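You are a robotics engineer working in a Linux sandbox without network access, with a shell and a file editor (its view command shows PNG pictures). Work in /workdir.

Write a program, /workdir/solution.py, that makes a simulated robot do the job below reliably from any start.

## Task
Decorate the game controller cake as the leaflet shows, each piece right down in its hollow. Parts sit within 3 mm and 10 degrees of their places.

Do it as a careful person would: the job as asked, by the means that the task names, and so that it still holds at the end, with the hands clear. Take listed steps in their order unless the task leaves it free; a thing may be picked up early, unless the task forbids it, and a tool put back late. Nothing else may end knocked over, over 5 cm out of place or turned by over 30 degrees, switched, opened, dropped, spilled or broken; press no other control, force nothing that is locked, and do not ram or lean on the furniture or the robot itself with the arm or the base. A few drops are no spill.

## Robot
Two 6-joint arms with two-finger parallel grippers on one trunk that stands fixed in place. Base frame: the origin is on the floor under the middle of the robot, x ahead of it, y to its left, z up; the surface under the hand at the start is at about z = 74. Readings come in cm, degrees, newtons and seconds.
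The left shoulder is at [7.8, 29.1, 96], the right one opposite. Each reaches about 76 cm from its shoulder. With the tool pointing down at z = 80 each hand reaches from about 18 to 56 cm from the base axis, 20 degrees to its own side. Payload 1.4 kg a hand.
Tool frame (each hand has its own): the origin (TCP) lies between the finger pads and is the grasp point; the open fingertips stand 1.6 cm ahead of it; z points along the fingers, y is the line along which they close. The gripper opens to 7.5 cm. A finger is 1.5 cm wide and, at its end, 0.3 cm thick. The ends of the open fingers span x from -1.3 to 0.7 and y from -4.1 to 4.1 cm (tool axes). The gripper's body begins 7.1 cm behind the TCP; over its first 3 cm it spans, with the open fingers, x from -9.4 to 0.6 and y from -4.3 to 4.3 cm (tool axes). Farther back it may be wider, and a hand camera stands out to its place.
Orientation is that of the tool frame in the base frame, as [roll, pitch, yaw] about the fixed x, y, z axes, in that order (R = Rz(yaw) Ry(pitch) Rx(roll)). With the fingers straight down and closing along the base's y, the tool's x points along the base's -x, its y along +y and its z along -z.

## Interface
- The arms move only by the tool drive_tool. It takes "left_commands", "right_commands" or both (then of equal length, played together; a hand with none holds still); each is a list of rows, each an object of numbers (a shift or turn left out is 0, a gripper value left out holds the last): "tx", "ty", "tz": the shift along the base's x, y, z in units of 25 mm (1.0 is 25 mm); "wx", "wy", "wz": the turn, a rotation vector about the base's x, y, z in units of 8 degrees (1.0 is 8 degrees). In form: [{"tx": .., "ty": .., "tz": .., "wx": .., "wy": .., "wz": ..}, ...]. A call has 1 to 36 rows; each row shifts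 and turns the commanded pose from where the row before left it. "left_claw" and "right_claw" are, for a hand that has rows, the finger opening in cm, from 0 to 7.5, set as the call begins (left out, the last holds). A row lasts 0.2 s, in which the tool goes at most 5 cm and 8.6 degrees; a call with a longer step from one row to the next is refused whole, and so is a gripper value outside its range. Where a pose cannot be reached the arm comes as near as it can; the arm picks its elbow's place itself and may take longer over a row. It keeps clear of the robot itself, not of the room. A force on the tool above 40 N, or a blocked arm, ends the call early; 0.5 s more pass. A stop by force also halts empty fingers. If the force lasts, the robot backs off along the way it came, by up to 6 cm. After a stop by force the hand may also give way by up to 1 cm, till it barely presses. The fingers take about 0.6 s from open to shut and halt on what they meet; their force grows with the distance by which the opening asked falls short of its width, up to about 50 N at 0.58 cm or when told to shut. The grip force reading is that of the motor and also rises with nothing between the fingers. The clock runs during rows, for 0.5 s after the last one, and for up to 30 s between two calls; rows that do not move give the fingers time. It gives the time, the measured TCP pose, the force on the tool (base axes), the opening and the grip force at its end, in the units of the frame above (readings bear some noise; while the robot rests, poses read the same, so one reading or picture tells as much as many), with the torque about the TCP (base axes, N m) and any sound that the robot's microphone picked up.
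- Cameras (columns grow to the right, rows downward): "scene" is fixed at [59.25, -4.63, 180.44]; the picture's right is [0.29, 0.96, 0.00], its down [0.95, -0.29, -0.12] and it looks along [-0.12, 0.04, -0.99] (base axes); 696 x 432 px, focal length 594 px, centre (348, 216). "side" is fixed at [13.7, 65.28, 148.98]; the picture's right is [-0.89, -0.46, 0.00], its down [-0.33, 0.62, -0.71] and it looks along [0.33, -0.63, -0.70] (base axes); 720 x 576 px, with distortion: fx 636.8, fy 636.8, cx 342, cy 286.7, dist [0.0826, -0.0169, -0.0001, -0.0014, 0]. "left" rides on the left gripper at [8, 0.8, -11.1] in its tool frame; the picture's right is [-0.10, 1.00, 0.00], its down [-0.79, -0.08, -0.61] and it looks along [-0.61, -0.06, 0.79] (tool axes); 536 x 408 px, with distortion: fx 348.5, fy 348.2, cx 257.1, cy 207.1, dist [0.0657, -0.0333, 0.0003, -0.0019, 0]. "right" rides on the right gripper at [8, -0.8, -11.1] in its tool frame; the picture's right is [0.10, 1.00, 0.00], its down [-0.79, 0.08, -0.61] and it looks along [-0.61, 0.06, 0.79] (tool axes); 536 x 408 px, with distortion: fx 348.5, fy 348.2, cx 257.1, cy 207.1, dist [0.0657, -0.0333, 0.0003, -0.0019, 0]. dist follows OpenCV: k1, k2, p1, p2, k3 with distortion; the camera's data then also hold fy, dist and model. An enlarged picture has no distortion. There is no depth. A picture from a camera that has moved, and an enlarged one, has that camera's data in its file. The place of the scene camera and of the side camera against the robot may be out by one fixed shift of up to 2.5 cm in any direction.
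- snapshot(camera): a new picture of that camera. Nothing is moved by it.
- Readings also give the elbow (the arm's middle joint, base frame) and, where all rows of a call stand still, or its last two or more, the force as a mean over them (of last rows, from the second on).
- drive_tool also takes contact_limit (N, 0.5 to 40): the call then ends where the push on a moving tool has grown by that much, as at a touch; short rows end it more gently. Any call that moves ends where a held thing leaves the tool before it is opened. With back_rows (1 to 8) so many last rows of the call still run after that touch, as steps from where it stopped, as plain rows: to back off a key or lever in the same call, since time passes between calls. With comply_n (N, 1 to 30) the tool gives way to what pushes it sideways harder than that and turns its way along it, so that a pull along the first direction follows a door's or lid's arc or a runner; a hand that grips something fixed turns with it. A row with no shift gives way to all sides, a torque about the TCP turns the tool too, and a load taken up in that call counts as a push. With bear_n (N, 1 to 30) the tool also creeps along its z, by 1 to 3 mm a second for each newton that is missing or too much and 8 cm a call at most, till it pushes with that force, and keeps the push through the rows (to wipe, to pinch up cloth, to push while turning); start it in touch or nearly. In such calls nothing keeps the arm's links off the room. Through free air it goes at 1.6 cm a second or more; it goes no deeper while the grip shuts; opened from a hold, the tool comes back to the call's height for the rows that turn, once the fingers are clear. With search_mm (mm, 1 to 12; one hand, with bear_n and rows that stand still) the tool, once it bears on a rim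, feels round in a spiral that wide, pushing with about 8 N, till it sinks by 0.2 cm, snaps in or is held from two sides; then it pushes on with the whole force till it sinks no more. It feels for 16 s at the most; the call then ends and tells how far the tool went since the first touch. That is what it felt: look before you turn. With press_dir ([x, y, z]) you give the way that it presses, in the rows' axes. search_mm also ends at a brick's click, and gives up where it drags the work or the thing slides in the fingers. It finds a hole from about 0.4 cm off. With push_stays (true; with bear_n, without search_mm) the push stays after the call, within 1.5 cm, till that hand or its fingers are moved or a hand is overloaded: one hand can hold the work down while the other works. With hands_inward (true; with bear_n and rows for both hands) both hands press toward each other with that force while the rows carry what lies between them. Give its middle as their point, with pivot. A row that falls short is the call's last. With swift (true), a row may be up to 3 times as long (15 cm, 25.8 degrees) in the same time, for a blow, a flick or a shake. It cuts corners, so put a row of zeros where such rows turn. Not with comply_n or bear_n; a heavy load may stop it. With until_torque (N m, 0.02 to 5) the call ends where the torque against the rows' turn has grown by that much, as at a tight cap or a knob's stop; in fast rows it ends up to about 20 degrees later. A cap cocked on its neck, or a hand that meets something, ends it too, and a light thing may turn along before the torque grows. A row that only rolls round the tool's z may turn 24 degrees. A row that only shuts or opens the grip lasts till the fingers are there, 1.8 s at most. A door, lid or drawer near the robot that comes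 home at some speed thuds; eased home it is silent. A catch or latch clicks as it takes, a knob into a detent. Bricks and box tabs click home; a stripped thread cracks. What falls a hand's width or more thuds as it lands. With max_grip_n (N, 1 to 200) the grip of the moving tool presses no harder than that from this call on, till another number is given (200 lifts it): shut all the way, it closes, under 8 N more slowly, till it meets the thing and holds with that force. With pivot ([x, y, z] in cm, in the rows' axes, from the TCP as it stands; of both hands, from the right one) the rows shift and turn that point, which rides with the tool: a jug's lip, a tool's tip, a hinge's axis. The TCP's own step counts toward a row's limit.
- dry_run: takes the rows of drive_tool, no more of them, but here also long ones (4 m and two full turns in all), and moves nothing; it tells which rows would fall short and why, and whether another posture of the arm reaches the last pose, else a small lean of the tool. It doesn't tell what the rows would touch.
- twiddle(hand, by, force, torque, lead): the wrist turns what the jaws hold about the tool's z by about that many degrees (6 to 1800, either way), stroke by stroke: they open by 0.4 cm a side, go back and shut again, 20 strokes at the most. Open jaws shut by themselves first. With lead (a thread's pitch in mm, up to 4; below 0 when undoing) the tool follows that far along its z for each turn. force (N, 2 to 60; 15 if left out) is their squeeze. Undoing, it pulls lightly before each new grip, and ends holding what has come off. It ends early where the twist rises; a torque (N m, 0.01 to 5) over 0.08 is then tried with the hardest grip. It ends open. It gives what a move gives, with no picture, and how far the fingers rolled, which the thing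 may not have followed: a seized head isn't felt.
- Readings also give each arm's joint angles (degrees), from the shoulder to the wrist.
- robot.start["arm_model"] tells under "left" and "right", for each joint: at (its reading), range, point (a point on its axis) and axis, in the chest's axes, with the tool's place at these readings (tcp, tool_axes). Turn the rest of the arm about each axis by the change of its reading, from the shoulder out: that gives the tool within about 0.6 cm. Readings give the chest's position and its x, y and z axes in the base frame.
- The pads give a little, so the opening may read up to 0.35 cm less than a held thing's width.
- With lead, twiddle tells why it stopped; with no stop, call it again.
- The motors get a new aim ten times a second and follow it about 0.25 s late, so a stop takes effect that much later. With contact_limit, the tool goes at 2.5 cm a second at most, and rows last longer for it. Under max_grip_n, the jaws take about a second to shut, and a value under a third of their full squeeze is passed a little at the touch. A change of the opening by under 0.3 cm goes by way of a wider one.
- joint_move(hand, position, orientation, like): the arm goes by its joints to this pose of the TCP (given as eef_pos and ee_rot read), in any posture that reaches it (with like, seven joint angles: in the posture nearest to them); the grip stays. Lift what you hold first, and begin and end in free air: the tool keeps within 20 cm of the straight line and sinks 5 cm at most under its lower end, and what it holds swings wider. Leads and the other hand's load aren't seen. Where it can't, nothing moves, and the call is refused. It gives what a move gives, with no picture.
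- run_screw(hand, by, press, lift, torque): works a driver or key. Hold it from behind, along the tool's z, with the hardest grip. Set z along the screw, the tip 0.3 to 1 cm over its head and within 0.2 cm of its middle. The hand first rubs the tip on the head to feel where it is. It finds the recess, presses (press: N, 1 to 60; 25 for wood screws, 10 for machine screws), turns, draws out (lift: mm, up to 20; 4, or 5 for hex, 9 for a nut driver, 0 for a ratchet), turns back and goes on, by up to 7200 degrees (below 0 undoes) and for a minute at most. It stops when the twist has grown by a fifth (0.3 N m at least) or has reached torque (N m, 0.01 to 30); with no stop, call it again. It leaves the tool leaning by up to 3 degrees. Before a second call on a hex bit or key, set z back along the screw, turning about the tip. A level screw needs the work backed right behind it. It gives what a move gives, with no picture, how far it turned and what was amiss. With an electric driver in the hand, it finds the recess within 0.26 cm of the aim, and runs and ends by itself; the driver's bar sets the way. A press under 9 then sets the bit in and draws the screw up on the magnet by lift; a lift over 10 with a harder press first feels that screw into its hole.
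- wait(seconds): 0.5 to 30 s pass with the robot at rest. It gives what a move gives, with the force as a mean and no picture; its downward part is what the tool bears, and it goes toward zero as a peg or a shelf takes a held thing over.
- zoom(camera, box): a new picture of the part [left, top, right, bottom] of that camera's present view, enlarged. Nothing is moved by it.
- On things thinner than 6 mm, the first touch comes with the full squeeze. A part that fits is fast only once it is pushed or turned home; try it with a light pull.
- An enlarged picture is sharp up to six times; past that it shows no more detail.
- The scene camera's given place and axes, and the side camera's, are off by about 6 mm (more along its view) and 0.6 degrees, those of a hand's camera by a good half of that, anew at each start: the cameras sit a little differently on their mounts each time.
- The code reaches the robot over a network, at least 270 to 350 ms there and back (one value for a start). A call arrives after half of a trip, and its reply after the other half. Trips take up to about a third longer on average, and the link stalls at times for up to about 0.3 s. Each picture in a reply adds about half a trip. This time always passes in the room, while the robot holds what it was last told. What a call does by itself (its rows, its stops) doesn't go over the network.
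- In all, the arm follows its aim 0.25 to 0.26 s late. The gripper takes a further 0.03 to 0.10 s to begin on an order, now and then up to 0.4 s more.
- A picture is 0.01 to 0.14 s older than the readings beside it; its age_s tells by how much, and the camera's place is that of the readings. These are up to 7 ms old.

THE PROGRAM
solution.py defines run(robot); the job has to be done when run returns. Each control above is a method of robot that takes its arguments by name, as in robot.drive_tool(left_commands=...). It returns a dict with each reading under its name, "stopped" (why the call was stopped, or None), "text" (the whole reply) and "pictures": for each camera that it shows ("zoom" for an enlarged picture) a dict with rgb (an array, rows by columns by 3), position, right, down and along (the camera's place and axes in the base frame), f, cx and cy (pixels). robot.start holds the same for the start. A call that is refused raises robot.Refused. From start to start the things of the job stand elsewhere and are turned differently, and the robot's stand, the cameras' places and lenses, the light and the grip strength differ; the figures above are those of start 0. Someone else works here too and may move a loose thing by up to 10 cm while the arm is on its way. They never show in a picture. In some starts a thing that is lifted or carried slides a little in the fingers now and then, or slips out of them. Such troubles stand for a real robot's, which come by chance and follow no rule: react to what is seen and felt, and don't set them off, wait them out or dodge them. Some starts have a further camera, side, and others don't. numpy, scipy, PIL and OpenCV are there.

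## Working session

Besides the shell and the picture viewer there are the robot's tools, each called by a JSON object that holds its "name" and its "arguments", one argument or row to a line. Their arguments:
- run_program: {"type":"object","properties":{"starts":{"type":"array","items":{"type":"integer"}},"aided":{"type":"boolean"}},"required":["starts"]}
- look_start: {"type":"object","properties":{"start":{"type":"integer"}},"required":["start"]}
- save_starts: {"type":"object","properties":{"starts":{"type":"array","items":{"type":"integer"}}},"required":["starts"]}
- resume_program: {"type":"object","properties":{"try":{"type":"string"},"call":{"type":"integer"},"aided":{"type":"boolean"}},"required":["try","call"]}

Start 0 reads:
time: 0.0
left_eef_pos: [29.64, 15.61, 97.57]
left_ee_rot: [180.0, 0.2, 179.6]
left_wrist_force: [-0.9, 0.1, 0.4]
left_torque: [0.0, 0.0, 0.01]
left_gripper_width: 7.52
left_finger_force: 0.0
left_joint angles: [27.3, 9.2, 0.0, 95.5, 75.1, 90.1, 26.9]
left_elbow: [11.48, 27.11, 122.16]
right_eef_pos: [29.89, -14.61, 101.06]
right_ee_rot: [179.6, -0.2, -179.5]
right_wrist_force: [1.1, -0.3, 0.3]
right_torque: [0.0, -0.01, -0.03]
right_gripper_width: 7.51
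right_finger_force: 0.1
right_joint angles: [28.4, 11.3, 0.0, 85.1, 83.5, 89.5, 27.9]
right_elbow: [12.27, -26.76, 121.84]
chest position: [0.01, 0.01, 96.01]
chest axes: [[1.0, 0.0, 0.0], [0.0, 1.0, 0.0], [0.0, 0.0, 1.0]]
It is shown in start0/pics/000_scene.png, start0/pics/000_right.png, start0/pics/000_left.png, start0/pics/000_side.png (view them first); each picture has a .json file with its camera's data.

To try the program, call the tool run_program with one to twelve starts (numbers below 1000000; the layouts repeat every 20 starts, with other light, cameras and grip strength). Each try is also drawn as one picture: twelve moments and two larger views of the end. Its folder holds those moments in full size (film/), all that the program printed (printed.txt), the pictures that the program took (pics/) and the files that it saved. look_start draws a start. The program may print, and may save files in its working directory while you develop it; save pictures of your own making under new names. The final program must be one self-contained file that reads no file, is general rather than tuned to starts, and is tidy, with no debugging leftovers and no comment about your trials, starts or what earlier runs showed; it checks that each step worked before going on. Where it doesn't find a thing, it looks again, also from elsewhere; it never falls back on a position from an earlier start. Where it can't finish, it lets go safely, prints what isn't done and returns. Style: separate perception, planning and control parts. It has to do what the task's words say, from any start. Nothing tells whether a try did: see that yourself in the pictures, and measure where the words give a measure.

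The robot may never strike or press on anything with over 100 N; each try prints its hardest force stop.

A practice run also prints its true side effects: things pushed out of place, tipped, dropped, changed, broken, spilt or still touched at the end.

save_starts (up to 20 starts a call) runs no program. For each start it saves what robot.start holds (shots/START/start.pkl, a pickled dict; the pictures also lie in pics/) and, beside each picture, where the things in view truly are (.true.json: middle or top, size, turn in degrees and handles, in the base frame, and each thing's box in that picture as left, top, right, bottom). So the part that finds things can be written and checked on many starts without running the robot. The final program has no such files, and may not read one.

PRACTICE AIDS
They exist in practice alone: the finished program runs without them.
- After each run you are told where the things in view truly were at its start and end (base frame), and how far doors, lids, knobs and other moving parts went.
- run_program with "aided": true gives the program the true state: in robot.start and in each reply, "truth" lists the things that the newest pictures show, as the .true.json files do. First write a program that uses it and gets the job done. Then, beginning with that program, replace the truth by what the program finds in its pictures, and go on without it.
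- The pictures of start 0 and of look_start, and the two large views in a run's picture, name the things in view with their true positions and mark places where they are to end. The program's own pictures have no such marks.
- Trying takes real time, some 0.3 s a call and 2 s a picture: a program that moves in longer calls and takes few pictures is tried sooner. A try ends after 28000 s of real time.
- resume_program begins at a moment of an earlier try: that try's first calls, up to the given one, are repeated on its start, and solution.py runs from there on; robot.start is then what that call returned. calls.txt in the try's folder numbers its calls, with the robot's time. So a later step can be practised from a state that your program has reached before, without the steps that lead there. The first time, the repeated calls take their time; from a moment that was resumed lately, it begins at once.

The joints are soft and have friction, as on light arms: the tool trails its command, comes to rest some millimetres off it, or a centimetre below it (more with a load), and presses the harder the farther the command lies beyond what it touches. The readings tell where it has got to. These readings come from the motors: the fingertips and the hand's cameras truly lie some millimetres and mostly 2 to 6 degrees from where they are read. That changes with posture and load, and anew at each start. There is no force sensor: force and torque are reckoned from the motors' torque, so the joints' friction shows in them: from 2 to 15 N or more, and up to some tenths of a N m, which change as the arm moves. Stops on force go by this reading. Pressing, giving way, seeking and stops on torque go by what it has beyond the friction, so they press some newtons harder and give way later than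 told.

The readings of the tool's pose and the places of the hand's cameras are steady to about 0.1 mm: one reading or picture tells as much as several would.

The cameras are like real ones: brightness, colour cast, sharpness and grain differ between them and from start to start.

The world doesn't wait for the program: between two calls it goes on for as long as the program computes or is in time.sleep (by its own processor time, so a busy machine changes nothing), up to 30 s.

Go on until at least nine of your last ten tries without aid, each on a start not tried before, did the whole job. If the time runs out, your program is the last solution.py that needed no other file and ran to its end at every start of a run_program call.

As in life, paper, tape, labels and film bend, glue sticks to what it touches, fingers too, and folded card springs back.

```bash
cd /workdir; ls -laR . | head -50; cat start0/pics/*.json; nproc; python3 -V
```

```text
.:
total 16
drwxr-xr-x  4 agent agent 4096 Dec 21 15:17 .
drwxr-xr-x 22 root  root  4096 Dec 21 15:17 ..
drwxr-xr-x  2 agent agent 4096 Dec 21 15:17 pics
drwxr-xr-x  3 agent agent 4096 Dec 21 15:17 start0

./pics:
total 8
drwxr-xr-x 2 agent agent 4096 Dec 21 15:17 .
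drwxr-xr-x 4 agent agent 4096 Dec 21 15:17 ..

./start0:
total 12
drwxr-xr-x 3 agent agent 4096 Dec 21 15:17 .
drwxr-xr-x 4 agent agent 4096 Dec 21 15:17 ..
drwxr-xr-x 2 agent agent 4096 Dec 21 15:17 pics

./start0/pics:
total 1372
drwxr-xr-x 2 agent agent   4096 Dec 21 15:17 .
drwxr-xr-x 3 agent agent   4096 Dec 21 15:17 ..
-rw-r--r-- 1 agent agent    275 Jan  1  1970 000_left.json
-rw-r--r-- 1 agent agent 248088 Jan  1  1970 000_left.png
-rw-r--r-- 1 agent agent    275 Jan  1  1970 000_right.json
-rw-r--r-- 1 agent agent 255359 Jan  1  1970 000_right.png
-rw-r--r-- 1 agent agent    195 Jan  1  1970 000_scene.json
-rw-r--r-- 1 agent agent 383787 Jan  1  1970 000_scene.png
-rw-r--r-- 1 agent agent    276 Jan  1  1970 000_side.json
-rw-r--r-- 1 agent agent 487251 Jan  1  1970 000_side.png
{"position": [21.56, 16.41, 108.53], "right": [0.1043, 0.9946, -0.0011], "down": [0.7842, -0.0816, 0.6151], "along": [0.6117, -0.065, -0.7884], "f": 348.5, "cx": 257.1, "cy": 207.1, "fy": 348.2, "dist": [0.0657, -0.0333, 0.0003, -0.0019, 0], "model": "radial", "age_s": 0.12}{"position": [21.92, -15.54, 112.22], "right": [-0.1063, 0.9943, 0.006], "down": [0.7878, 0.0805, 0.6107], "along": [0.6067, 0.0697, -0.7919], "f": 348.5, "cx": 257.1, "cy": 207.1, "fy": 348.2, "dist": [0.0657, -0.0333, 0.0003, -0.0019, 0], "model": "radial", "age_s": 0.126}{"position": [59.25, -4.63, 180.44], "right": [0.2944, 0.9557, 0.0], "down": [0.9482, -0.2921, -0.1249], "along": [-0.1194, 0.0368, -0.9922], "f": 593.5, "cx": 348.0, "cy": 216.0, "age_s": 0.107}{"position": [13.7, 65.28, 148.98], "right": [-0.8859, -0.4639, 0.0], "down": [-0.3258, 0.6222, -0.7119], "along": [0.3302, -0.6306, -0.7023], "f": 636.8, "cx": 342.0, "cy": 286.7, "fy": 636.8, "dist": [0.0826, -0.0169, -0.0001, -0.0014, 0], "model": "radial",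 "age_s": 0.124}2
Python 3.13.15
```

View /workdir/start0/pics/000_scene.png

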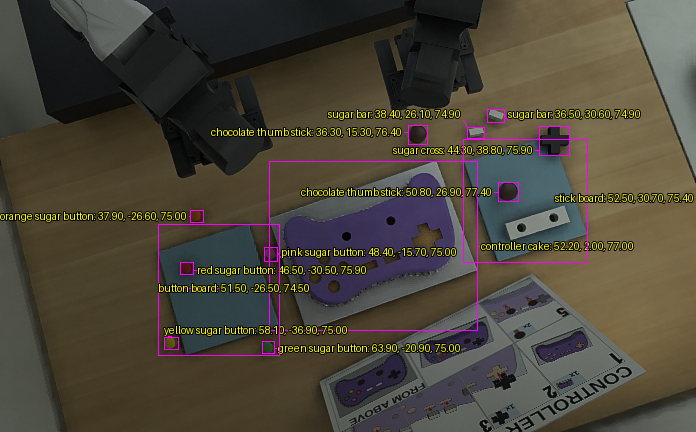

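View /workdir/start0/pics/000_right.png

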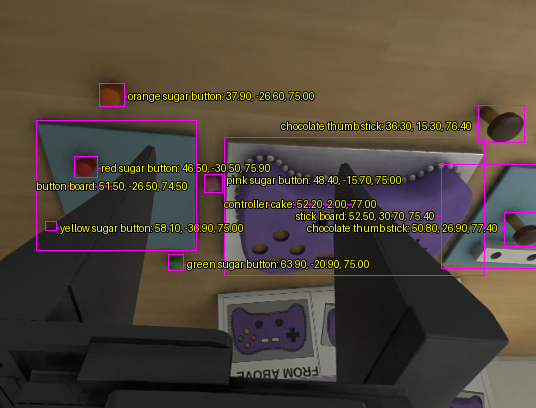

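View /workdir/start0/pics/000_left.png

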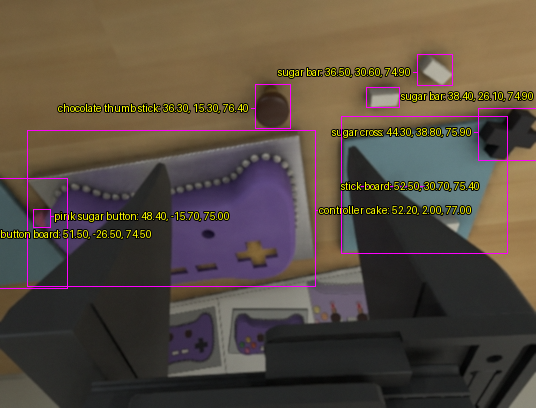

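View /workdir/start0/pics/000_side.png

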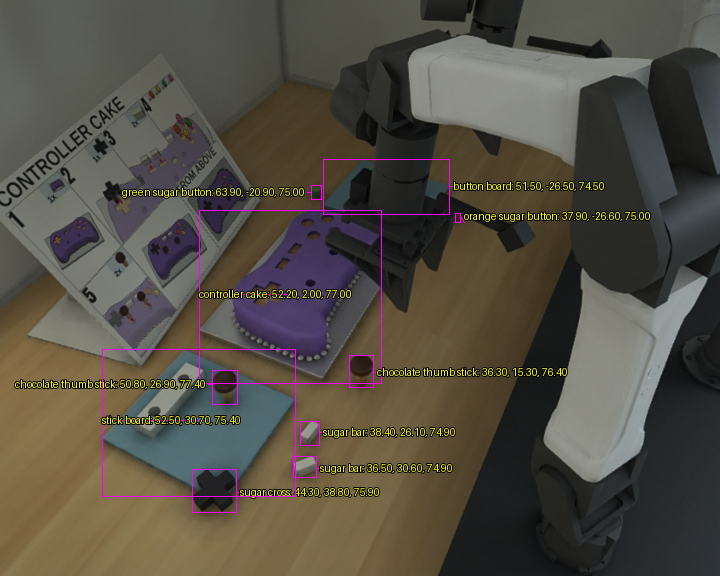

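{"name": "save_starts", "arguments": {
  "starts": [0,1,2,3,4,5,6,7,8,9,10,11,12,13,14,15,16,17,18,19]
}}

```text
shots/0: start.pkl, pics/000_scene.true.json, pics/000_right.true.json, pics/000_left.true.json, pics/000_side.true.json
shots/1: start.pkl, pics/000_scene.true.json, pics/000_right.true.json, pics/000_left.true.json, pics/000_side.true.json
shots/2: start.pkl, pics/000_scene.true.json, pics/000_right.true.json, pics/000_left.true.json, pics/000_side.true.json
shots/3: start.pkl, pics/000_scene.true.json, pics/000_right.true.json, pics/000_left.true.json, pics/000_side.true.json
shots/4: start.pkl, pics/000_scene.true.json, pics/000_right.true.json, pics/000_left.true.json, pics/000_side.true.json
shots/5: start.pkl, pics/000_scene.true.json, pics/000_right.true.json, pics/000_left.true.json, pics/000_side.true.json
shots/6: start.pkl, pics/000_scene.true.json, pics/000_right.true.json, pics/000_left.true.json, pics/000_side.true.json
shots/7: start.pkl, pics/000_scene.true.json, pics/000_right.true.json, pics/000_left.true.json, pics/000_side.true.json
shots/8: start.pkl, pics/000_scene.true.json, pics/000_right.true.json, pics/000_left.true.json, pics/000_side.true.json
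shots/9: start.pkl, pics/000_scene.true.json, pics/000_right.true.json, pics/000_left.true.json, pics/000_side.true.json
shots/10: start.pkl, pics/000_scene.true.json, pics/000_right.true.json, pics/000_left.true.json, pics/000_side.true.json
shots/11: start.pkl, pics/000_scene.true.json, pics/000_right.true.json, pics/000_left.true.json, pics/000_side.true.json
shots/12: start.pkl, pics/000_scene.true.json, pics/000_right.true.json, pics/000_left.true.json, pics/000_side.true.json
shots/13: start.pkl, pics/000_scene.true.json, pics/000_right.true.json, pics/000_left.true.json, pics/000_side.true.json
shots/14: start.pkl, pics/000_scene.true.json, pics/000_right.true.json, pics/000_left.true.json, pics/000_side.true.json
shots/15: start.pkl, pics/000_scene.true.json, pics/000_right.true.json, pics/000_left.true.json, pics/000_side.true.json
shots/16: start.pkl, pics/000_scene.true.json, pics/000_right.true.json, pics/000_left.true.json, pics/000_side.true.json
shots/17: start.pkl, pics/000_scene.true.json, pics/000_right.true.json, pics/000_left.true.json, pics/000_side.true.json
shots/18: start.pkl, pics/000_scene.true.json, pics/000_right.true.json, pics/000_left.true.json, pics/000_side.true.json
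shots/19: start.pkl, pics/000_scene.true.json, pics/000_right.true.json, pics/000_left.true.json, pics/000_side.true.json
```

{"name": "look_start", "arguments": {
  "start": 1
}}

```text
time: 0.0
left_eef_pos: [29.66, 15.41, 97.9]
left_ee_rot: [179.9, 0.6, 179.5]
left_wrist_force: [-0.7, 0.7, 0.6]
left_torque: [-0.01, -0.02, -0.02]
left_gripper_width: 7.53
left_finger_force: 0.0
left_joint angles: [27.8, 9.1, 0.0, 94.8, 75.5, 90.4, 27.3]
left_elbow: [11.4, 27.23, 122.12]
right_eef_pos: [26.91, -45.04, 97.54]
right_ee_rot: [-180.0, -1.3, 179.5]
right_wrist_force: [1.1, 0.2, 0.2]
right_torque: [0.0, -0.01, 0.02]
right_gripper_width: 7.51
right_finger_force: 0.1
right_joint angles: [-30.5, 5.9, 0.0, 99.7, 75.5, 90.6, -29.9]
right_elbow: [10.0, -32.36, 122.4]
chest position: [0.01, 0.0, 96.0]
chest axes: [[1.0, 0.0, 0.0], [0.0, 1.0, 0.0], [0.0, 0.0, 1.0]]
pictures: runs/002_start1/pics/000_scene.png, runs/002_start1/pics/000_right.png, runs/002_start1/pics/000_left.png, runs/002_start1/pics/000_side.png
```

```bash
cd /workdir; cat shots/0/pics/000_scene.true.json; echo; python3 -c "
import pickle
s=pickle.load(open('shots/0/start.pkl','rb'))
for k,v in s.items():
    if k=='pictures':
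        for c,p in v.items(): print(c,{a:(b.shape if a=='rgb' else b) for a,b in p.items()})
    else: print(k,repr(v))
"; ls runs/002_start1 shots/0/pics; pip list 2>/dev/null
```

```text
{"time_s": 0.0, "things": [{"name": "controller cake", "centre": [52.2, 2.0, 77.0], "size": [32.0, 21.0, 6.0], "yaw": -88.0, "tilt": 0, "foot_top_z": [74.0, 80.0], "box": [269, 161, 477, 330]}, {"name": "pink sugar button", "centre": [48.4, -15.7, 75.0], "size": [2.0, 2.0, 1.9], "yaw": -161.0, "tilt": 90, "foot_top_z": [73.6, 76.4], "box": [264, 247, 277, 261]}, {"name": "green sugar button", "centre": [63.9, -20.9, 75.0], "size": [2.0, 2.0, 1.9], "yaw": -156.0, "tilt": 0, "foot_top_z": [74.0, 75.9], "box": [262, 341, 274, 353]}, {"name": "yellow sugar button", "centre": [58.1, -36.9, 75.0], "size": [2.0, 2.0, 1.9], "yaw": 138.0, "tilt": 0, "foot_top_z": [74.0, 75.9], "box": [164, 337, 178, 349]}, {"name": "orange sugar button", "centre": [37.9, -26.6, 75.0], "size": [2.0, 2.0, 1.9], "yaw": 19.0, "tilt": 0, "foot_top_z": [74.0, 75.9], "box": [190, 210, 203, 222]}, {"name": "sugar cross", "centre": [44.3, 38.8, 75.9], "size": [5.0, 5.0, 1.8], "yaw": -108.0, "tilt": 0, "foot_top_z": [75.0, 76.8], "box": [539, 126, 569, 155]}, {"name": "sugar bar", "centre": [38.4, 26.1, 74.9], "size": [2.6, 1.2, 1.8], "yaw": 84.0, "tilt": 0, "foot_top_z": [74.0, 75.8], "box": [467, 127, 484, 138]}, {"name": "chocolate thumb stick", "centre": [50.8, 26.9, 77.4], "size": [3.2, 3.2, 4.9], "yaw": -21.0, "tilt": 0, "foot_top_z": [75.0, 79.9], "box": [498, 182, 518, 201]}, {"name": "sugar bar", "centre": [36.5, 30.6, 74.9], "size": [2.6, 1.2, 1.8], "yaw": -129.0, "tilt": 0, "foot_top_z": [74.0, 75.8], "box": [487, 109, 504, 122]}, {"name": "chocolate thumb stick", "centre": [36.3, 15.3, 76.4], "size": [3.2, 3.2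, 4.9], "yaw": 73.0, "tilt": 0, "foot_top_z": [74.0, 78.9], "box": [408, 125, 427, 144]}, {"name": "red sugar button", "centre": [46.5, -30.5, 75.9], "size": [2.0, 2.0, 1.9], "yaw": 90.0, "tilt": 0, "foot_top_z": [75.0, 76.9], "box": [180, 262, 193, 274]}, {"name": "stick board", "centre": [52.5, 30.7, 75.4], "size": [17.0, 19.0, 2.8], "yaw": -90.0, "tilt": 0, "foot_top_z": [74.0, 76.8], "box": [463, 139, 587, 262]}, {"name": "button board", "centre": [51.5, -26.5, 74.5], "size": [17.0, 19.0, 1.0], "yaw": -90.0, "tilt": 0, "foot_top_z": [74.0, 75.0], "box": [158, 224, 279, 355]}]}
stopped None
text 'time: 0.0\nleft_eef_pos: [29.64, 15.61, 97.57]\nleft_ee_rot: [180.0, 0.2, 179.6]\nleft_wrist_force: [-0.9, 0.1, 0.4]\nleft_torque: [0.0, 0.0, 0.01]\nleft_gripper_width: 7.52\nleft_finger_force: 0.0\nleft_joint angles: [27.3, 9.2, 0.0, 95.5, 75.1, 90.1, 26.9]\nleft_elbow: [11.48, 27.11, 122.16]\nright_eef_pos: [29.89, -14.61, 101.06]\nright_ee_rot: [179.6, -0.2, -179.5]\nright_wrist_force: [1.1, -0.3, 0.3]\nright_torque: [0.0, -0.01, -0.03]\nright_gripper_width: 7.51\nright_finger_force: 0.1\nright_joint angles: [28.4, 11.3, 0.0, 85.1, 83.5, 89.5, 27.9]\nright_elbow: [12.27, -26.76, 121.84]\nchest position: [0.01, 0.01, 96.01]\nchest axes: [[1.0, 0.0, 0.0], [0.0, 1.0, 0.0], [0.0, 0.0, 1.0]]'
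time 0.0
left_eef_pos [29.64, 15.61, 97.57]
left_ee_rot [180.0, 0.2, 179.6]
left_wrist_force [-0.9, 0.1, 0.4]
left_torque [0.0, 0.0, 0.01]
left_gripper_width 7.52
left_finger_force 0.0
left_joint angles [27.3, 9.2, 0.0, 95.5, 75.1, 90.1, 26.9]
left_elbow [11.48, 27.11, 122.16]
right_eef_pos [29.89, -14.61, 101.06]
right_ee_rot [179.6, -0.2, -179.5]
right_wrist_force [1.1, -0.3, 0.3]
right_torque [0.0, -0.01, -0.03]
right_gripper_width 7.51
right_finger_force 0.1
right_joint angles [28.4, 11.3, 0.0, 85.1, 83.5, 89.5, 27.9]
right_elbow [12.27, -26.76, 121.84]
chest position [0.01, 0.01, 96.01]
chest axes [[1.0, 0.0, 0.0], [0.0, 1.0, 0.0], [0.0, 0.0, 1.0]]
scene {'position': array([ 59.25,  -4.63, 180.44]), 'right': array([0.2944, 0.9557, 0.    ]), 'down': array([ 0.9482, -0.2921, -0.1249]), 'along': array([-0.1194,  0.0368, -0.9922]), 'f': 593.5, 'cx': 348.0, 'cy': 216.0, 'age_s': 0.107, 'rgb': (432, 696, 3)}
right {'position': array([ 21.92, -15.54, 112.22]), 'right': array([-0.1063,  0.9943,  0.006 ]), 'down': array([0.7878, 0.0805, 0.6107]), 'along': array([ 0.6067,  0.0697, -0.7919]), 'f': 348.5, 'cx': 257.1, 'cy': 207.1, 'fy': 348.2, 'dist': array([ 0.0657, -0.0333,  0.0003, -0.0019,  0.    ]), 'model': 'radial', 'age_s': 0.126, 'rgb': (408, 536, 3)}
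left {'position': array([ 21.56,  16.41, 108.53]), 'right': array([ 0.1043,  0.9946, -0.0011]), 'down': array([ 0.7842, -0.0816,  0.6151]), 'along': array([ 0.6117, -0.065 , -0.7884]), 'f': 348.5, 'cx': 257.1, 'cy': 207.1, 'fy': 348.2, 'dist': array([ 0.0657, -0.0333,  0.0003, -0.0019,  0.    ]), 'model': 'radial', 'age_s': 0.12, 'rgb': (408, 536, 3)}
side {'position': array([ 13.7 ,  65.28, 148.98]), 'right': array([-0.8859, -0.4639,  0.    ]), 'down': array([-0.3258,  0.6222, -0.7119]), 'along': array([ 0.3302, -0.6306, -0.7023]), 'f': 636.8, 'cx': 342.0, 'cy': 286.7, 'fy': 636.8, 'dist': array([ 0.0826, -0.0169, -0.0001, -0.0014,  0.    ]), 'model': 'radial', 'age_s': 0.124, 'rgb': (576, 720, 3)}
arm_model {'left': {'at': [27.28, 9.24, 0.0, 95.54, 75.07, 90.08, 26.89], 'range': [[-148.0, 173.0], [-88.0, 118.0], [0.0, 0.0], [2.0, 175.0], [-88.0, 88.0], [2.0, 178.0], [-118.0, 118.0]], 'point': [[6.0, 30.0, -4.09], [7.78, 29.08, 0.0], [7.78, 29.08, 0.0], [11.54, 27.14, 26.06], [33.96, 15.58, 25.61], [37.49, 13.76, 18.22], [33.99, 15.57, 14.68]], 'axis': [[0.0, 0.0, -1.0], [0.4583, 0.8888, 0.0], [0.0, 0.0, 0.0], [0.4583, 0.8888, 0.0], [0.4583, 0.8888, 0.0], [0.8888, -0.4583, 0.0027], [-0.0031, -0.0001, 1.0]], 'slides': [False, False, False, False, False, False, False], 'tcp': [29.63, 15.6, 1.57], 'tool_axes': [[-1.0, 0.0067, -0.0031], [0.0067, 1.0, 0.0001], [0.0031, 0.0001, -1.0]]}, 'right': {'at': [28.36, 11.34, 0.0, 85.12, 83.48, 89.53, 27.86], 'range': [[-148.0, 173.0], [-88.0, 118.0], [0.0, 0.0], [2.0, 175.0], [-88.0, 88.0], [2.0, 178.0], [-118.0, 118.0]], 'point': [[6.0, -30.0, -4.09], [7.76, -29.05, 0.0], [7.76, -29.05, 0.0], [12.33, -26.58, 25.88], [34.34, -14.69, 29.09], [37.83, -12.82, 21.69], [34.34, -14.67, 18.16]], 'axis': [[0.0, 0.0, 1.0], [-0.4751, 0.8799, 0.0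], [0.0, 0.0, 0.0], [-0.4751, 0.8799, 0.0], [-0.4751, 0.8799, 0.0], [-0.8799, -0.4751, -0.001], [-0.003, 0.0076, -1.0]], 'slides': [False, False, False, False, False, False, False], 'tcp': [29.9, -14.6, 5.07], 'tool_axes': [[-1.0, -0.0089, 0.0029], [-0.0088, 0.9999, 0.0077], [-0.003, 0.0076, -1.0]]}}
runs/002_start1:
pics

shots/0/pics:
000_left.json
000_left.png
000_left.true.json
000_right.json
000_right.png
000_right.true.json
000_scene.json
000_scene.png
000_scene.true.json
000_side.json
000_side.png
000_side.true.json
```

View /workdir/runs/002_start1/pics/000_scene.png

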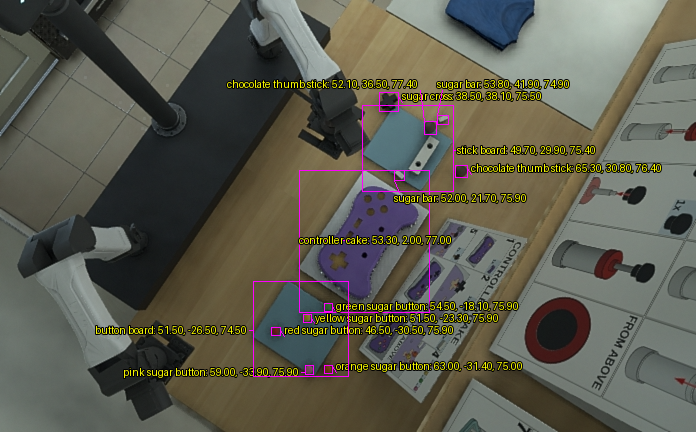

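View /workdir/runs/002_start1/pics/000_side.png

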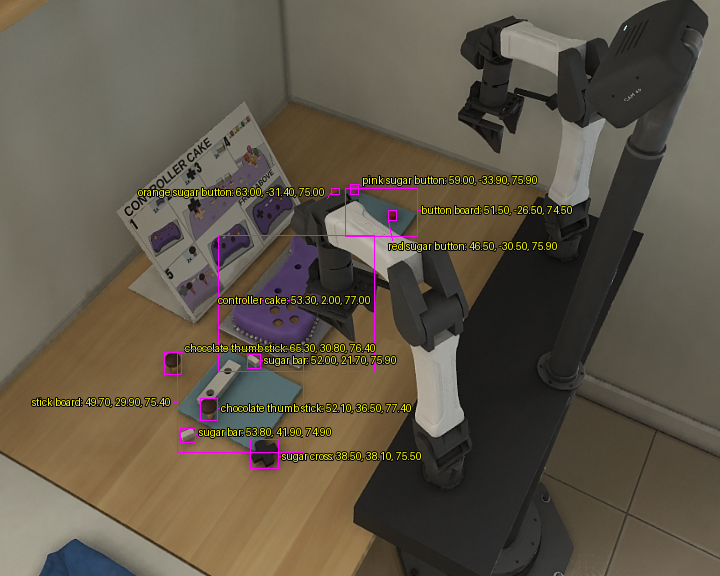

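```bash
cd /workdir; mkdir -p view; python3 -c "
import pickle,json,numpy as np,cv2
ims=[]
for i in range(20):
    s=pickle.load(open(f'shots/{i}/start.pkl','rb'))
    p=s['pictures']['scene']
    print(i,list(s['pictures']),p['rgb'].shape,p['position'],p['along'],p['f'],p.get('dist'),s['left_eef_pos'],s['right_eef_pos'],s['chest position'])
    im=cv2.resize(p['rgb'],(696,432)).copy(); cv2.putText(im,str(i),(10,30),0,1,(255,255,0),2); ims.append(im)
for k in range(0,20,6):
    a=ims[k:k+6]
    while len(a)<6:a.append(a[0]*0)
    cv2.imwrite(f'view/m{k//6}.png',np.vstack([np.hstack(a[j:j+2]) for j in (0,2,4)])[...,::-1])
for i in range(20):
    t={}
    import glob
    for f in glob.glob(f'shots/{i}/pics/*.true.json'):
        for th in json.load(open(f))['things']:
            t[(th['name'],tuple(th['centre']))]=th
    print('---',i)
    print('; '.join(f\"{k[0].replace(' sugar button','').replace('chocolate thumb ','').replace('sugar ','').replace('controller ','')} {k[1]} y{t[k]['yaw']:.0f} t{t[k]['tilt']}\" for k in sorted(t)))
"
```

```text
0 ['scene', 'right', 'left', 'side'] (432, 696, 3) [ 59.25  -4.63 180.44] [-0.1194  0.0368 -0.9922] 593.5 None [29.64, 15.61, 97.57] [29.89, -14.61, 101.06] [0.01, 0.01, 96.01]
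1 ['scene', 'right', 'left', 'side'] (432, 696, 3) [ 57.93 -13.73 218.17] [-0.0907  0.1418 -0.9857] 531.8 None [29.66, 15.41, 97.9] [26.91, -45.04, 97.54] [0.01, 0.0, 96.0]
2 ['scene', 'right', 'left', 'side'] (432, 696, 3) [ 47.03  11.31 185.07] [-0.0901 -0.1665 -0.9819] 407.2 None [26.38, 45.97, 97.36] [26.2, -46.52, 97.37] [0.01, 0.02, 96.0]
3 ['scene', 'right', 'left', 'side'] (432, 696, 3) [  7.74  34.85 213.5 ] [ 0.2615 -0.1724 -0.9497] 577.2 None [23.69, 49.2, 97.34] [26.72, -6.17, 100.0] [0.01, -0.0, 95.99]
4 ['scene', 'right', 'left', 'side'] (432, 696, 3) [  7.83   6.52 180.57] [ 0.3542  0.0058 -0.9351] 590.6 None [27.5, 44.87, 102.91] [25.29, -47.6, 97.49] [-0.01, 0.0, 95.99]
5 ['scene', 'right', 'left', 'side'] (432, 696, 3) [ 21.68  15.94 182.11] [ 0.2577 -0.1615 -0.9526] 561.2 None [28.45, 17.82, 102.7] [27.88, -43.86, 97.44] [0.01, -0.01, 96.01]
6 ['scene', 'right', 'left', 'side'] (432, 696, 3) [  2.55  16.8  207.96] [ 0.3682 -0.146  -0.9182] 593.5 None [31.46, 11.69, 97.65] [31.97, -23.07, 97.63] [-0.01, -0.02, 96.02]
7 ['scene', 'right', 'left', 'side'] (432, 696, 3) [ 17.81   3.93 179.79] [ 0.2566 -0.1039 -0.9609] 540.6 None [31.47, 11.79, 97.63] [29.02, -16.39, 97.64] [-0.0, -0.0, 96.0]
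8 ['scene', 'right', 'left', 'side'] (432, 696, 3) [ 10.49  93.72 106.87] [ 0.419  -0.878  -0.2312] 593.5 None [33.53, 20.85, 97.67] [31.32, -10.95, 97.75] [0.0, 0.01, 95.99]
9 ['scene', 'right', 'left', 'side'] (432, 696, 3) [  8.44   1.06 179.93] [ 0.3489  0.0138 -0.937 ] 547.2 None [22.62, 50.54, 97.42] [29.1, -41.39, 100.82] [0.01, 0.01, 96.0]
10 ['scene', 'right', 'left', 'side'] (432, 696, 3) [ 72.13  -1.69 176.72] [-0.2962  0.0861 -0.9512] 519.9 None [29.9, 14.67, 97.77] [31.26, -11.45, 97.69] [-0.02, -0.02, 95.99]
11 ['scene', 'right', 'left', 'side'] (432, 696, 3) [ 25.98 -10.08 183.71] [ 0.1804  0.1325 -0.9746] 577.2 None [28.26, 43.2, 97.63] [24.15, -49.28, 99.54] [0.01, -0.0, 96.0]
12 ['scene', 'right', 'left', 'side'] (432, 696, 3) [ 15.3    7.78 181.49] [ 0.3006 -0.1304 -0.9448] 530.5 None [29.81, 39.85, 97.69] [20.66, -50.64, 102.2] [0.01, -0.0, 96.0]
13 ['scene', 'right', 'left', 'side'] (432, 696, 3) [ 10.43   2.51 179.1 ] [ 0.3448  0.0223 -0.9384] 575.5 None [28.3, 43.7, 102.07] [24.46, -48.9, 97.58] [0.01, 0.0, 95.99]
14 ['scene', 'right', 'left', 'side'] (432, 696, 3) [ 56.67   0.88 181.84] [-0.1345  0.0718 -0.9883] 457.3 None [29.57, 15.49, 97.61] [31.62, -10.71, 97.62] [0.01, -0.0, 95.99]
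15 ['scene', 'right', 'left', 'side'] (432, 696, 3) [  4.59 -18.03 212.39] [ 0.2598  0.2008 -0.9445] 593.5 None [25.83, 47.33, 97.43] [27.02, -45.73, 97.28] [0.0, -0.0, 96.0]
16 ['scene', 'right', 'left', 'side'] (432, 696, 3) [ 15.22 -22.59 176.68] [ 0.2949  0.2687 -0.917 ] 466.8 None [25.52, 47.45, 97.36] [26.94, -45.15, 97.51] [-0.01, 0.0, 95.99]
17 ['scene', 'right', 'left', 'side'] (432, 696, 3) [ 52.53  -1.81 217.96] [-0.0323 -0.0107 -0.9994] 593.5 None [30.29, 14.17, 101.53] [30.83, -12.33, 100.26] [-0.01, -0.03, 96.0]
18 ['scene', 'right', 'left', 'side'] (432, 696, 3) [ 71.04   5.65 208.41] [-0.1959 -0.0468 -0.9795] 593.5 None [29.84, 14.73, 97.73] [30.66, -12.66, 97.68] [0.0, -0.01, 96.01]
19 ['scene', 'right', 'left', 'side'] (432, 696, 3) [ 16.91  28.19 178.34] [ 0.2851 -0.2234 -0.9321] 505.4 None [30.49, 25.17, 97.5] [29.03, -41.37, 97.43] [0.01, -0.02, 96.0]
--- 0
button board (51.5, -26.5, 74.5) y-90 t0; stick (36.3, 15.3, 76.4) y73 t0; stick (50.8, 26.9, 77.4) y-21 t0; cake (52.2, 2.0, 77.0) y-88 t0; green (63.9, -20.9, 75.0) y-156 t0; orange (37.9, -26.6, 75.0) y19 t0; pink (48.4, -15.7, 75.0) y-161 t90; red (46.5, -30.5, 75.9) y90 t0; stick board (52.5, 30.7, 75.4) y-90 t0; bar (36.5, 30.6, 74.9) y-129 t0; bar (38.4, 26.1, 74.9) y84 t0; cross (44.3, 38.8, 75.9) y-108 t0; yellow (58.1, -36.9, 75.0) y138 t0
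--- 1
button board (51.5, -26.5, 74.5) y-90 t0; stick (52.1, 36.5, 77.4) y161 t0; stick (65.3, 30.8, 76.4) y7 t0; cake (53.3, 2.0, 77.0) y89 t0; green (54.5, -18.1, 75.9) y-71 t0; orange (63.0, -31.4, 75.0) y-1 t0; pink (59.0, -33.9, 75.9) y126 t0; red (46.5, -30.5, 75.9) y90 t0; stick board (49.7, 29.9, 75.4) y-91 t0; bar (52.0, 21.7, 75.9) y170 t0; bar (53.8, 41.9, 74.9) y57 t0; cross (38.5, 38.1, 75.5) y-30 t14; yellow (51.5, -23.3, 75.9) y65 t0
--- 2
button board (51.5, -31.5, 74.5) y-90 t0; stick (62.5, 18.2, 76.4) y135 t0; stick (62.5, 29.3, 76.4) y79 t0; cake (52.8, -1.9, 77.0) y-88 t0; folded blue t-shirt (49.2, 72.1, 77.1) y-89 t0; folded navy t-shirt (49.5, 72.5, 75.0) y-91 t0; green (37.9, 0.4, 75.0) y-95 t0; orange (53.3, -44.1, 75.0) y-149 t0; pink (48.4, -21.5, 75.0) y-162 t90; red (46.5, -35.5, 75.9) y90 t0; stick board (51.5, 24.5, 75.4) y-90 t0; bar (43.0, 25.9, 75.9) y-161 t0; bar (53.7, 18.7, 75.9) y111 t0; cross (42.6, 37.1, 74.9) y36 t0; yellow (42.5, -25.8, 75.9) y-133 t0
--- 3
button board (51.5, -16.5, 74.5) y-90 t0; stick (36.1, 30.5, 76.4) y93 t0; stick (62.3, 21.7, 76.4) y30 t0; cake (46.6, 4.4, 77.0) y-178 t0; green (38.0, -10.5, 75.0) y-31 t0; orange (60.1, -26.4, 75.0) y-31 t0; pink (52.2, -11.6, 75.9) y118 t0; red (46.5, -20.5, 75.9) y90 t0; stick board (51.5, 34.6, 75.4) y-88 t0; bar (36.4, 19.6, 74.9) y62 t0; bar (44.7, 49.4, 74.9) y-8 t0; cross (53.4, 53.0, 74.9) y-43 t0; yellow (55.4, -26.8, 75.0) y63 t0
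--- 4
button board (51.5, -36.5, 74.5) y-90 t0; stick (54.3, 19.9, 77.4) y-142 t0; stick (58.5, 12.4, 77.4) y-149 t0; cake (45.7, -9.5, 77.0) y172 t0; folded blue t-shirt (49.2, 67.1, 77.1) y-89 t0; folded navy t-shirt (49.5, 67.5, 75.0) y-91 t0; green (44.7, -26.5, 75.0) y146 t0; orange (53.2, -25.4, 75.0) y87 t0; pink (55.6, -47.2, 75.0) y-1 t90; red (46.5, -40.5, 75.9) y90 t0; bar (40.4, 24.8, 74.9) y40 t0; bar (50.6, 26.0, 75.9) y180 t0; cross (45.2, 31.7, 74.9) y-59 t0; yellow (60.1, -26.1, 75.0) y-56 t0
--- 5
button board (51.5, -21.5, 74.5) y-90 t0; stick (52.7, 26.4, 77.4) y-179 t0; stick (56.7, 46.0, 76.4) y-10 t0; cake (47.2, 5.1, 77.0) y-91 t0; green (59.5, -20.4, 75.9) y-84 t0; orange (55.3, -34.6, 75.0) y-72 t0; pink (62.8, -14.9, 75.0) y132 t0; red (46.5, -25.5, 75.9) y90 t0; stick board (51.5, 34.5, 75.4) y-90 t0; bar (38.6, 34.1, 74.9) y78 t0; bar (40.8, 42.5, 75.4) y-12 t31; cross (48.7, 44.2, 75.6) y151 t17; yellow (62.8, -24.5, 75.0) y-170 t0
--- 6
button board (51.5, -31.5, 74.5) y-90 t0; stick (35.9, 8.1, 76.4) y103 t0; stick (45.9, 35.0, 76.4) y-41 t0; cake (52.5, -4.6, 77.0) y-87 t0; green (36.0, -18.4, 75.0) y-110 t0; orange (63.3, -25.3, 75.0) y10 t0; pink (40.3, -32.2, 75.0) y27 t0; red (46.5, -35.5, 75.9) y90 t0; stick board (51.5, 24.5, 75.4) y-90 t0; bar (38.8, -5.3, 74.9) y-110 t0; bar (40.4, 25.7, 74.6) y-16 t90; cross (54.6, 36.5, 74.9) y24 t0; yellow (50.3, -25.6, 75.9) y63 t0
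--- 7
button board (51.5, -26.5, 74.5) y-90 t0; stick (51.5, 31.5, 77.4) y-60 t0; stick (64.4, 29.7, 76.4) y-139 t0; cake (52.8, 1.2, 77.0) y-91 t0; green (36.5, -1.0, 75.0) y53 t0; orange (56.1, -39.2, 75.0) y67 t0; pink (49.5, -22.5, 75.9) y71 t0; red (46.5, -30.5, 75.9) y90 t0; stick board (52.9, 30.4, 75.4) y-86 t0; bar (38.0, 2.7, 74.9) y-180 t0; bar (59.0, 22.9, 75.9) y34 t0; cross (43.5, 38.2, 75.9) y-98 t0; yellow (63.7, -29.3, 75.0) y-141 t0
--- 8
button board (51.5, -21.5, 74.5) y-90 t0; stick (36.6, 26.3, 76.4) y-146 t0; stick (52.3, 37.0, 77.4) y-37 t0; cake (51.7, 7.0, 77.0) y-91 t0; green (36.6, -5.9, 75.0) y109 t0; orange (62.5, -20.2, 75.0) y-3 t0; pink (38.1, -20.9, 75.0) y111 t0; red (46.5, -25.5, 75.9) y90 t0; stick board (51.5, 34.5, 75.4) y-90 t0; bar (36.9, 5.6, 74.9) y31 t0; bar (59.6, 37.2, 75.9) y-105 t0; cross (47.2, 46.3, 74.9) y31 t0; yellow (59.7, -29.8, 75.9) y-172 t0
--- 9
button board (51.5, -16.5, 74.5) y-90 t0; stick (34.7, 35.1, 76.4) y-145 t180; stick (56.7, 51.4, 76.4) y-128 t0; cake (40.4, 13.5, 77.0) y172 t0; green (52.2, -20.1, 75.9) y-171 t0; orange (53.3, -23.8, 75.9) y-111 t0; pink (46.0, -5.7, 75.0) y5 t90; red (46.5, -20.5, 75.9) y90 t0; stick board (51.5, 39.5, 75.4) y-90 t0; bar (46.0, 29.9, 75.4) y-56 t30; bar (47.9, 47.7, 75.9) y-47 t0; cross (63.7, 46.7, 74.9) y-35 t0; yellow (63.1, -23.5, 75.0) y86 t90
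--- 10
button board (51.5, -26.5, 74.5) y-90 t0; stick (61.8, 37.8, 76.4) y-74 t0; stick (63.0, 26.1, 76.4) y-34 t0; cake (51.7, 2.3, 77.0) y-85 t0; green (36.1, -23.1, 75.0) y118 t0; orange (36.4, -3.5, 75.0) y-151 t0; pink (37.3, -18.3, 75.0) y-141 t0; red (46.5, -30.5, 75.9) y90 t0; stick board (51.5, 29.5, 75.4) y-90 t0; bar (37.0, 22.4, 74.9) y-137 t0; bar (54.2, 35.2, 75.9) y95 t0; cross (43.9, 32.9, 75.9) y80 t0; yellow (63.6, -32.3, 75.0) y5 t0
--- 11
button board (51.5, -36.5, 74.5) y-90 t0; stick (39.1, 19.8, 76.4) y131 t0; stick (46.2, 11.2, 77.4) y-96 t0; cake (51.5, -8.5, 77.0) y-90 t0; folded blue t-shirt (49.2, 67.1, 77.1) y-89 t0; folded navy t-shirt (49.5, 67.5, 75.0) y-91 t0; green (59.6, -32.4, 75.9) y-136 t0; orange (56.2, -26.4, 75.0) y-178 t90; pink (42.8, -39.9, 75.9) y-170 t0; red (46.5, -40.5, 75.9) y90 t0; stick board (51.5, 19.5, 75.4) y-90 t0; bar (36.3, 6.8, 74.9) y-99 t0; bar (53.3, 29.6, 74.6) y-9 t90; cross (63.6, 28.6, 74.9) y124 t0; yellow (64.2, -39.9, 75.0) y-143 t0
--- 12
button board (51.5, -36.5, 74.5) y-90 t0; stick (36.8, 10.8, 76.4) y175 t0; stick (48.0, 15.7, 77.4) y139 t0; cake (52.4, -7.5, 77.0) y-93 t0; folded blue t-shirt (49.2, 67.1, 77.1) y-89 t0; folded navy t-shirt (49.5, 67.5, 75.0) y-91 t0; green (58.6, -42.8, 75.9) y10 t0; orange (53.0, -30.9, 75.9) y-169 t0; pink (56.2, -48.1, 75.0) y-55 t0; red (46.5, -40.5, 75.9) y90 t0; stick board (51.5, 19.5, 75.4) y-90 t0; bar (36.5, -16.2, 74.9) y-59 t0; bar (41.1, 20.3, 75.4) y148 t34; cross (48.9, 31.9, 74.9) y-87 t0; yellow (61.2, -46.6, 75.0) y-136 t0
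--- 13
button board (52.9, -31.6, 74.5) y-89 t0; stick (39.4, 28.5, 76.4) y53 t0; stick (45.3, 11.6, 76.4) y115 t0; cake (42.0, -7.0, 77.0) y14 t0; folded blue t-shirt (49.2, 72.1, 77.1) y-89 t0; folded navy t-shirt (49.5, 72.5, 75.0) y-91 t0; green (66.5, -38.4, 75.0) y77 t0; orange (41.1, -29.3, 75.0) y93 t90; pink (58.0, -31.9, 75.9) y-9 t0; red (48.0, -35.7, 75.9) y91 t0; stick board (58.5, 25.9, 75.4) y-84 t0; bar (41.7, 34.1, 74.9) y-171 t0; bar (50.8, 13.3, 74.9) y-174 t0; cross (67.5, 37.5, 75.4) y-97 t13; yellow (58.0, -44.5, 75.0) y-172 t0
--- 14
button board (51.5, -26.5, 74.5) y-90 t0; stick (36.4, 16.4, 76.4) y-70 t0; stick (56.3, 41.0, 76.4) y69 t0; cake (51.9, 0.8, 77.0) y-87 t0; green (53.8, -18.4, 75.9) y11 t0; orange (43.3, -26.9, 75.9) y-163 t0; pink (62.1, -34.9, 75.0) y32 t0; red (46.5, -30.5, 75.9) y90 t0; stick board (51.5, 29.5, 75.4) y-90 t0; bar (35.6, 22.2, 74.9) y27 t0; bar (49.8, 41.2, 74.9) y109 t0; cross (61.4, 31.2, 75.8) y154 t24; yellow (54.7, -32.6, 75.9) y-156 t0
--- 15
button board (52.6, -26.8, 74.5) y-93 t0; stick (36.7, 31.8, 76.4) y-130 t0; stick (64.0, 29.5, 75.2) y44 t76; cake (52.2, 0.2, 77.0) y-88 t0; folded blue t-shirt (49.2, 77.1, 77.1) y-89 t0; folded navy t-shirt (49.5, 77.5, 75.0) y-91 t0; green (48.9, -26.3, 75.9) y137 t0; orange (52.5, -21.4, 75.9) y164 t0; pink (51.0, -32.2, 75.9) y156 t0; red (47.4, -30.6, 75.9) y87 t0; stick board (52.1, 27.9, 75.4) y-92 t0; bar (35.4, 21.1, 74.9) y-15 t0; bar (55.4, 37.6, 75.3) y71 t28; cross (43.7, 39.4, 74.9) y75 t0; yellow (37.2, 6.2, 75.0) y179 t0
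--- 16
button board (51.5, -26.5, 74.5) y-90 t0; stick (39.1, 26.6, 76.4) y-57 t0; stick (45.2, 23.1, 77.4) y-103 t0; cake (42.5, 1.3, 77.0) y-80 t0; folded blue t-shirt (49.2, 77.1, 77.1) y-89 t0; folded navy t-shirt (49.5, 77.5, 75.0) y-91 t0; green (59.4, -19.7, 75.9) y-55 t0; orange (55.5, -34.3, 75.9) y11 t0; pink (60.6, -38.5, 75.0) y73 t0; red (46.5, -30.5, 75.9) y90 t0; stick board (51.5, 29.5, 75.4) y-90 t0; bar (55.6, 41.3, 74.6) y-121 t90; bar (64.4, 28.7, 74.9) y171 t0; cross (47.5, 41.5, 74.9) y-47 t0; yellow (40.7, -21.4, 75.0) y9 t0
--- 17
button board (53.7, -21.0, 74.5) y-89 t0; stick (51.1, 45.6, 76.4) y59 t0; stick (53.8, 35.4, 77.4) y173 t0; cake (51.5, 6.5, 77.0) y-90 t0; green (64.7, -3.3, 75.0) y-143 t0; orange (56.5, -35.4, 75.0) y104 t0; pink (38.6, -15.8, 75.0) y159 t0; red (48.8, -25.1, 75.9) y91 t0; stick board (51.3, 34.9, 75.4) y-95 t0; bar (38.2, 23.4, 74.9) y55 t0; bar (62.5, 37.3, 74.6) y-120 t90; cross (43.2, 35.5, 75.9) y6 t0; yellow (37.7, 1.0, 75.0) y128 t0
--- 18
button board (51.5, -26.5, 74.5) y-90 t0; stick (35.6, 10.7, 76.4) y-139 t0; stick (62.4, 29.3, 76.4) y-2 t0; cake (52.4, 1.8, 77.0) y-88 t0; green (59.5, -19.6, 75.9) y-130 t0; orange (53.3, -29.4, 75.9) y-128 t0; pink (58.5, -25.9, 75.9) y-157 t0; red (46.5, -30.5, 75.9) y90 t0; stick board (51.3, 29.6, 75.4) y-88 t0; bar (37.6, 23.3, 74.9) y-110 t0; bar (56.2, 22.2, 75.9) y-140 t0; cross (37.0, 33.1, 74.9) y91 t0; yellow (37.8, 1.6, 75.0) y50 t0
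--- 19
button board (52.2, -17.4, 74.5) y-86 t0; stick (35.8, 21.8, 76.4) y18 t0; stick (43.3, 51.6, 76.4) y-125 t0; cake (51.5, 11.5, 77.0) y-90 t0; green (56.1, -28.7, 74.9) y105 t180; orange (44.0, -7.4, 75.0) y-175 t90; pink (40.0, -10.7, 75.0) y13 t0; red (47.5, -21.8, 75.9) y94 t0; stick board (51.9, 39.1, 75.4) y-92 t0; bar (41.1, 38.3, 75.4) y167 t31; bar (64.8, 41.4, 74.9) y11 t0; cross (51.9, 42.3, 75.9) y175 t0; yellow (51.9, -15.7, 75.9) y-161 t0
```

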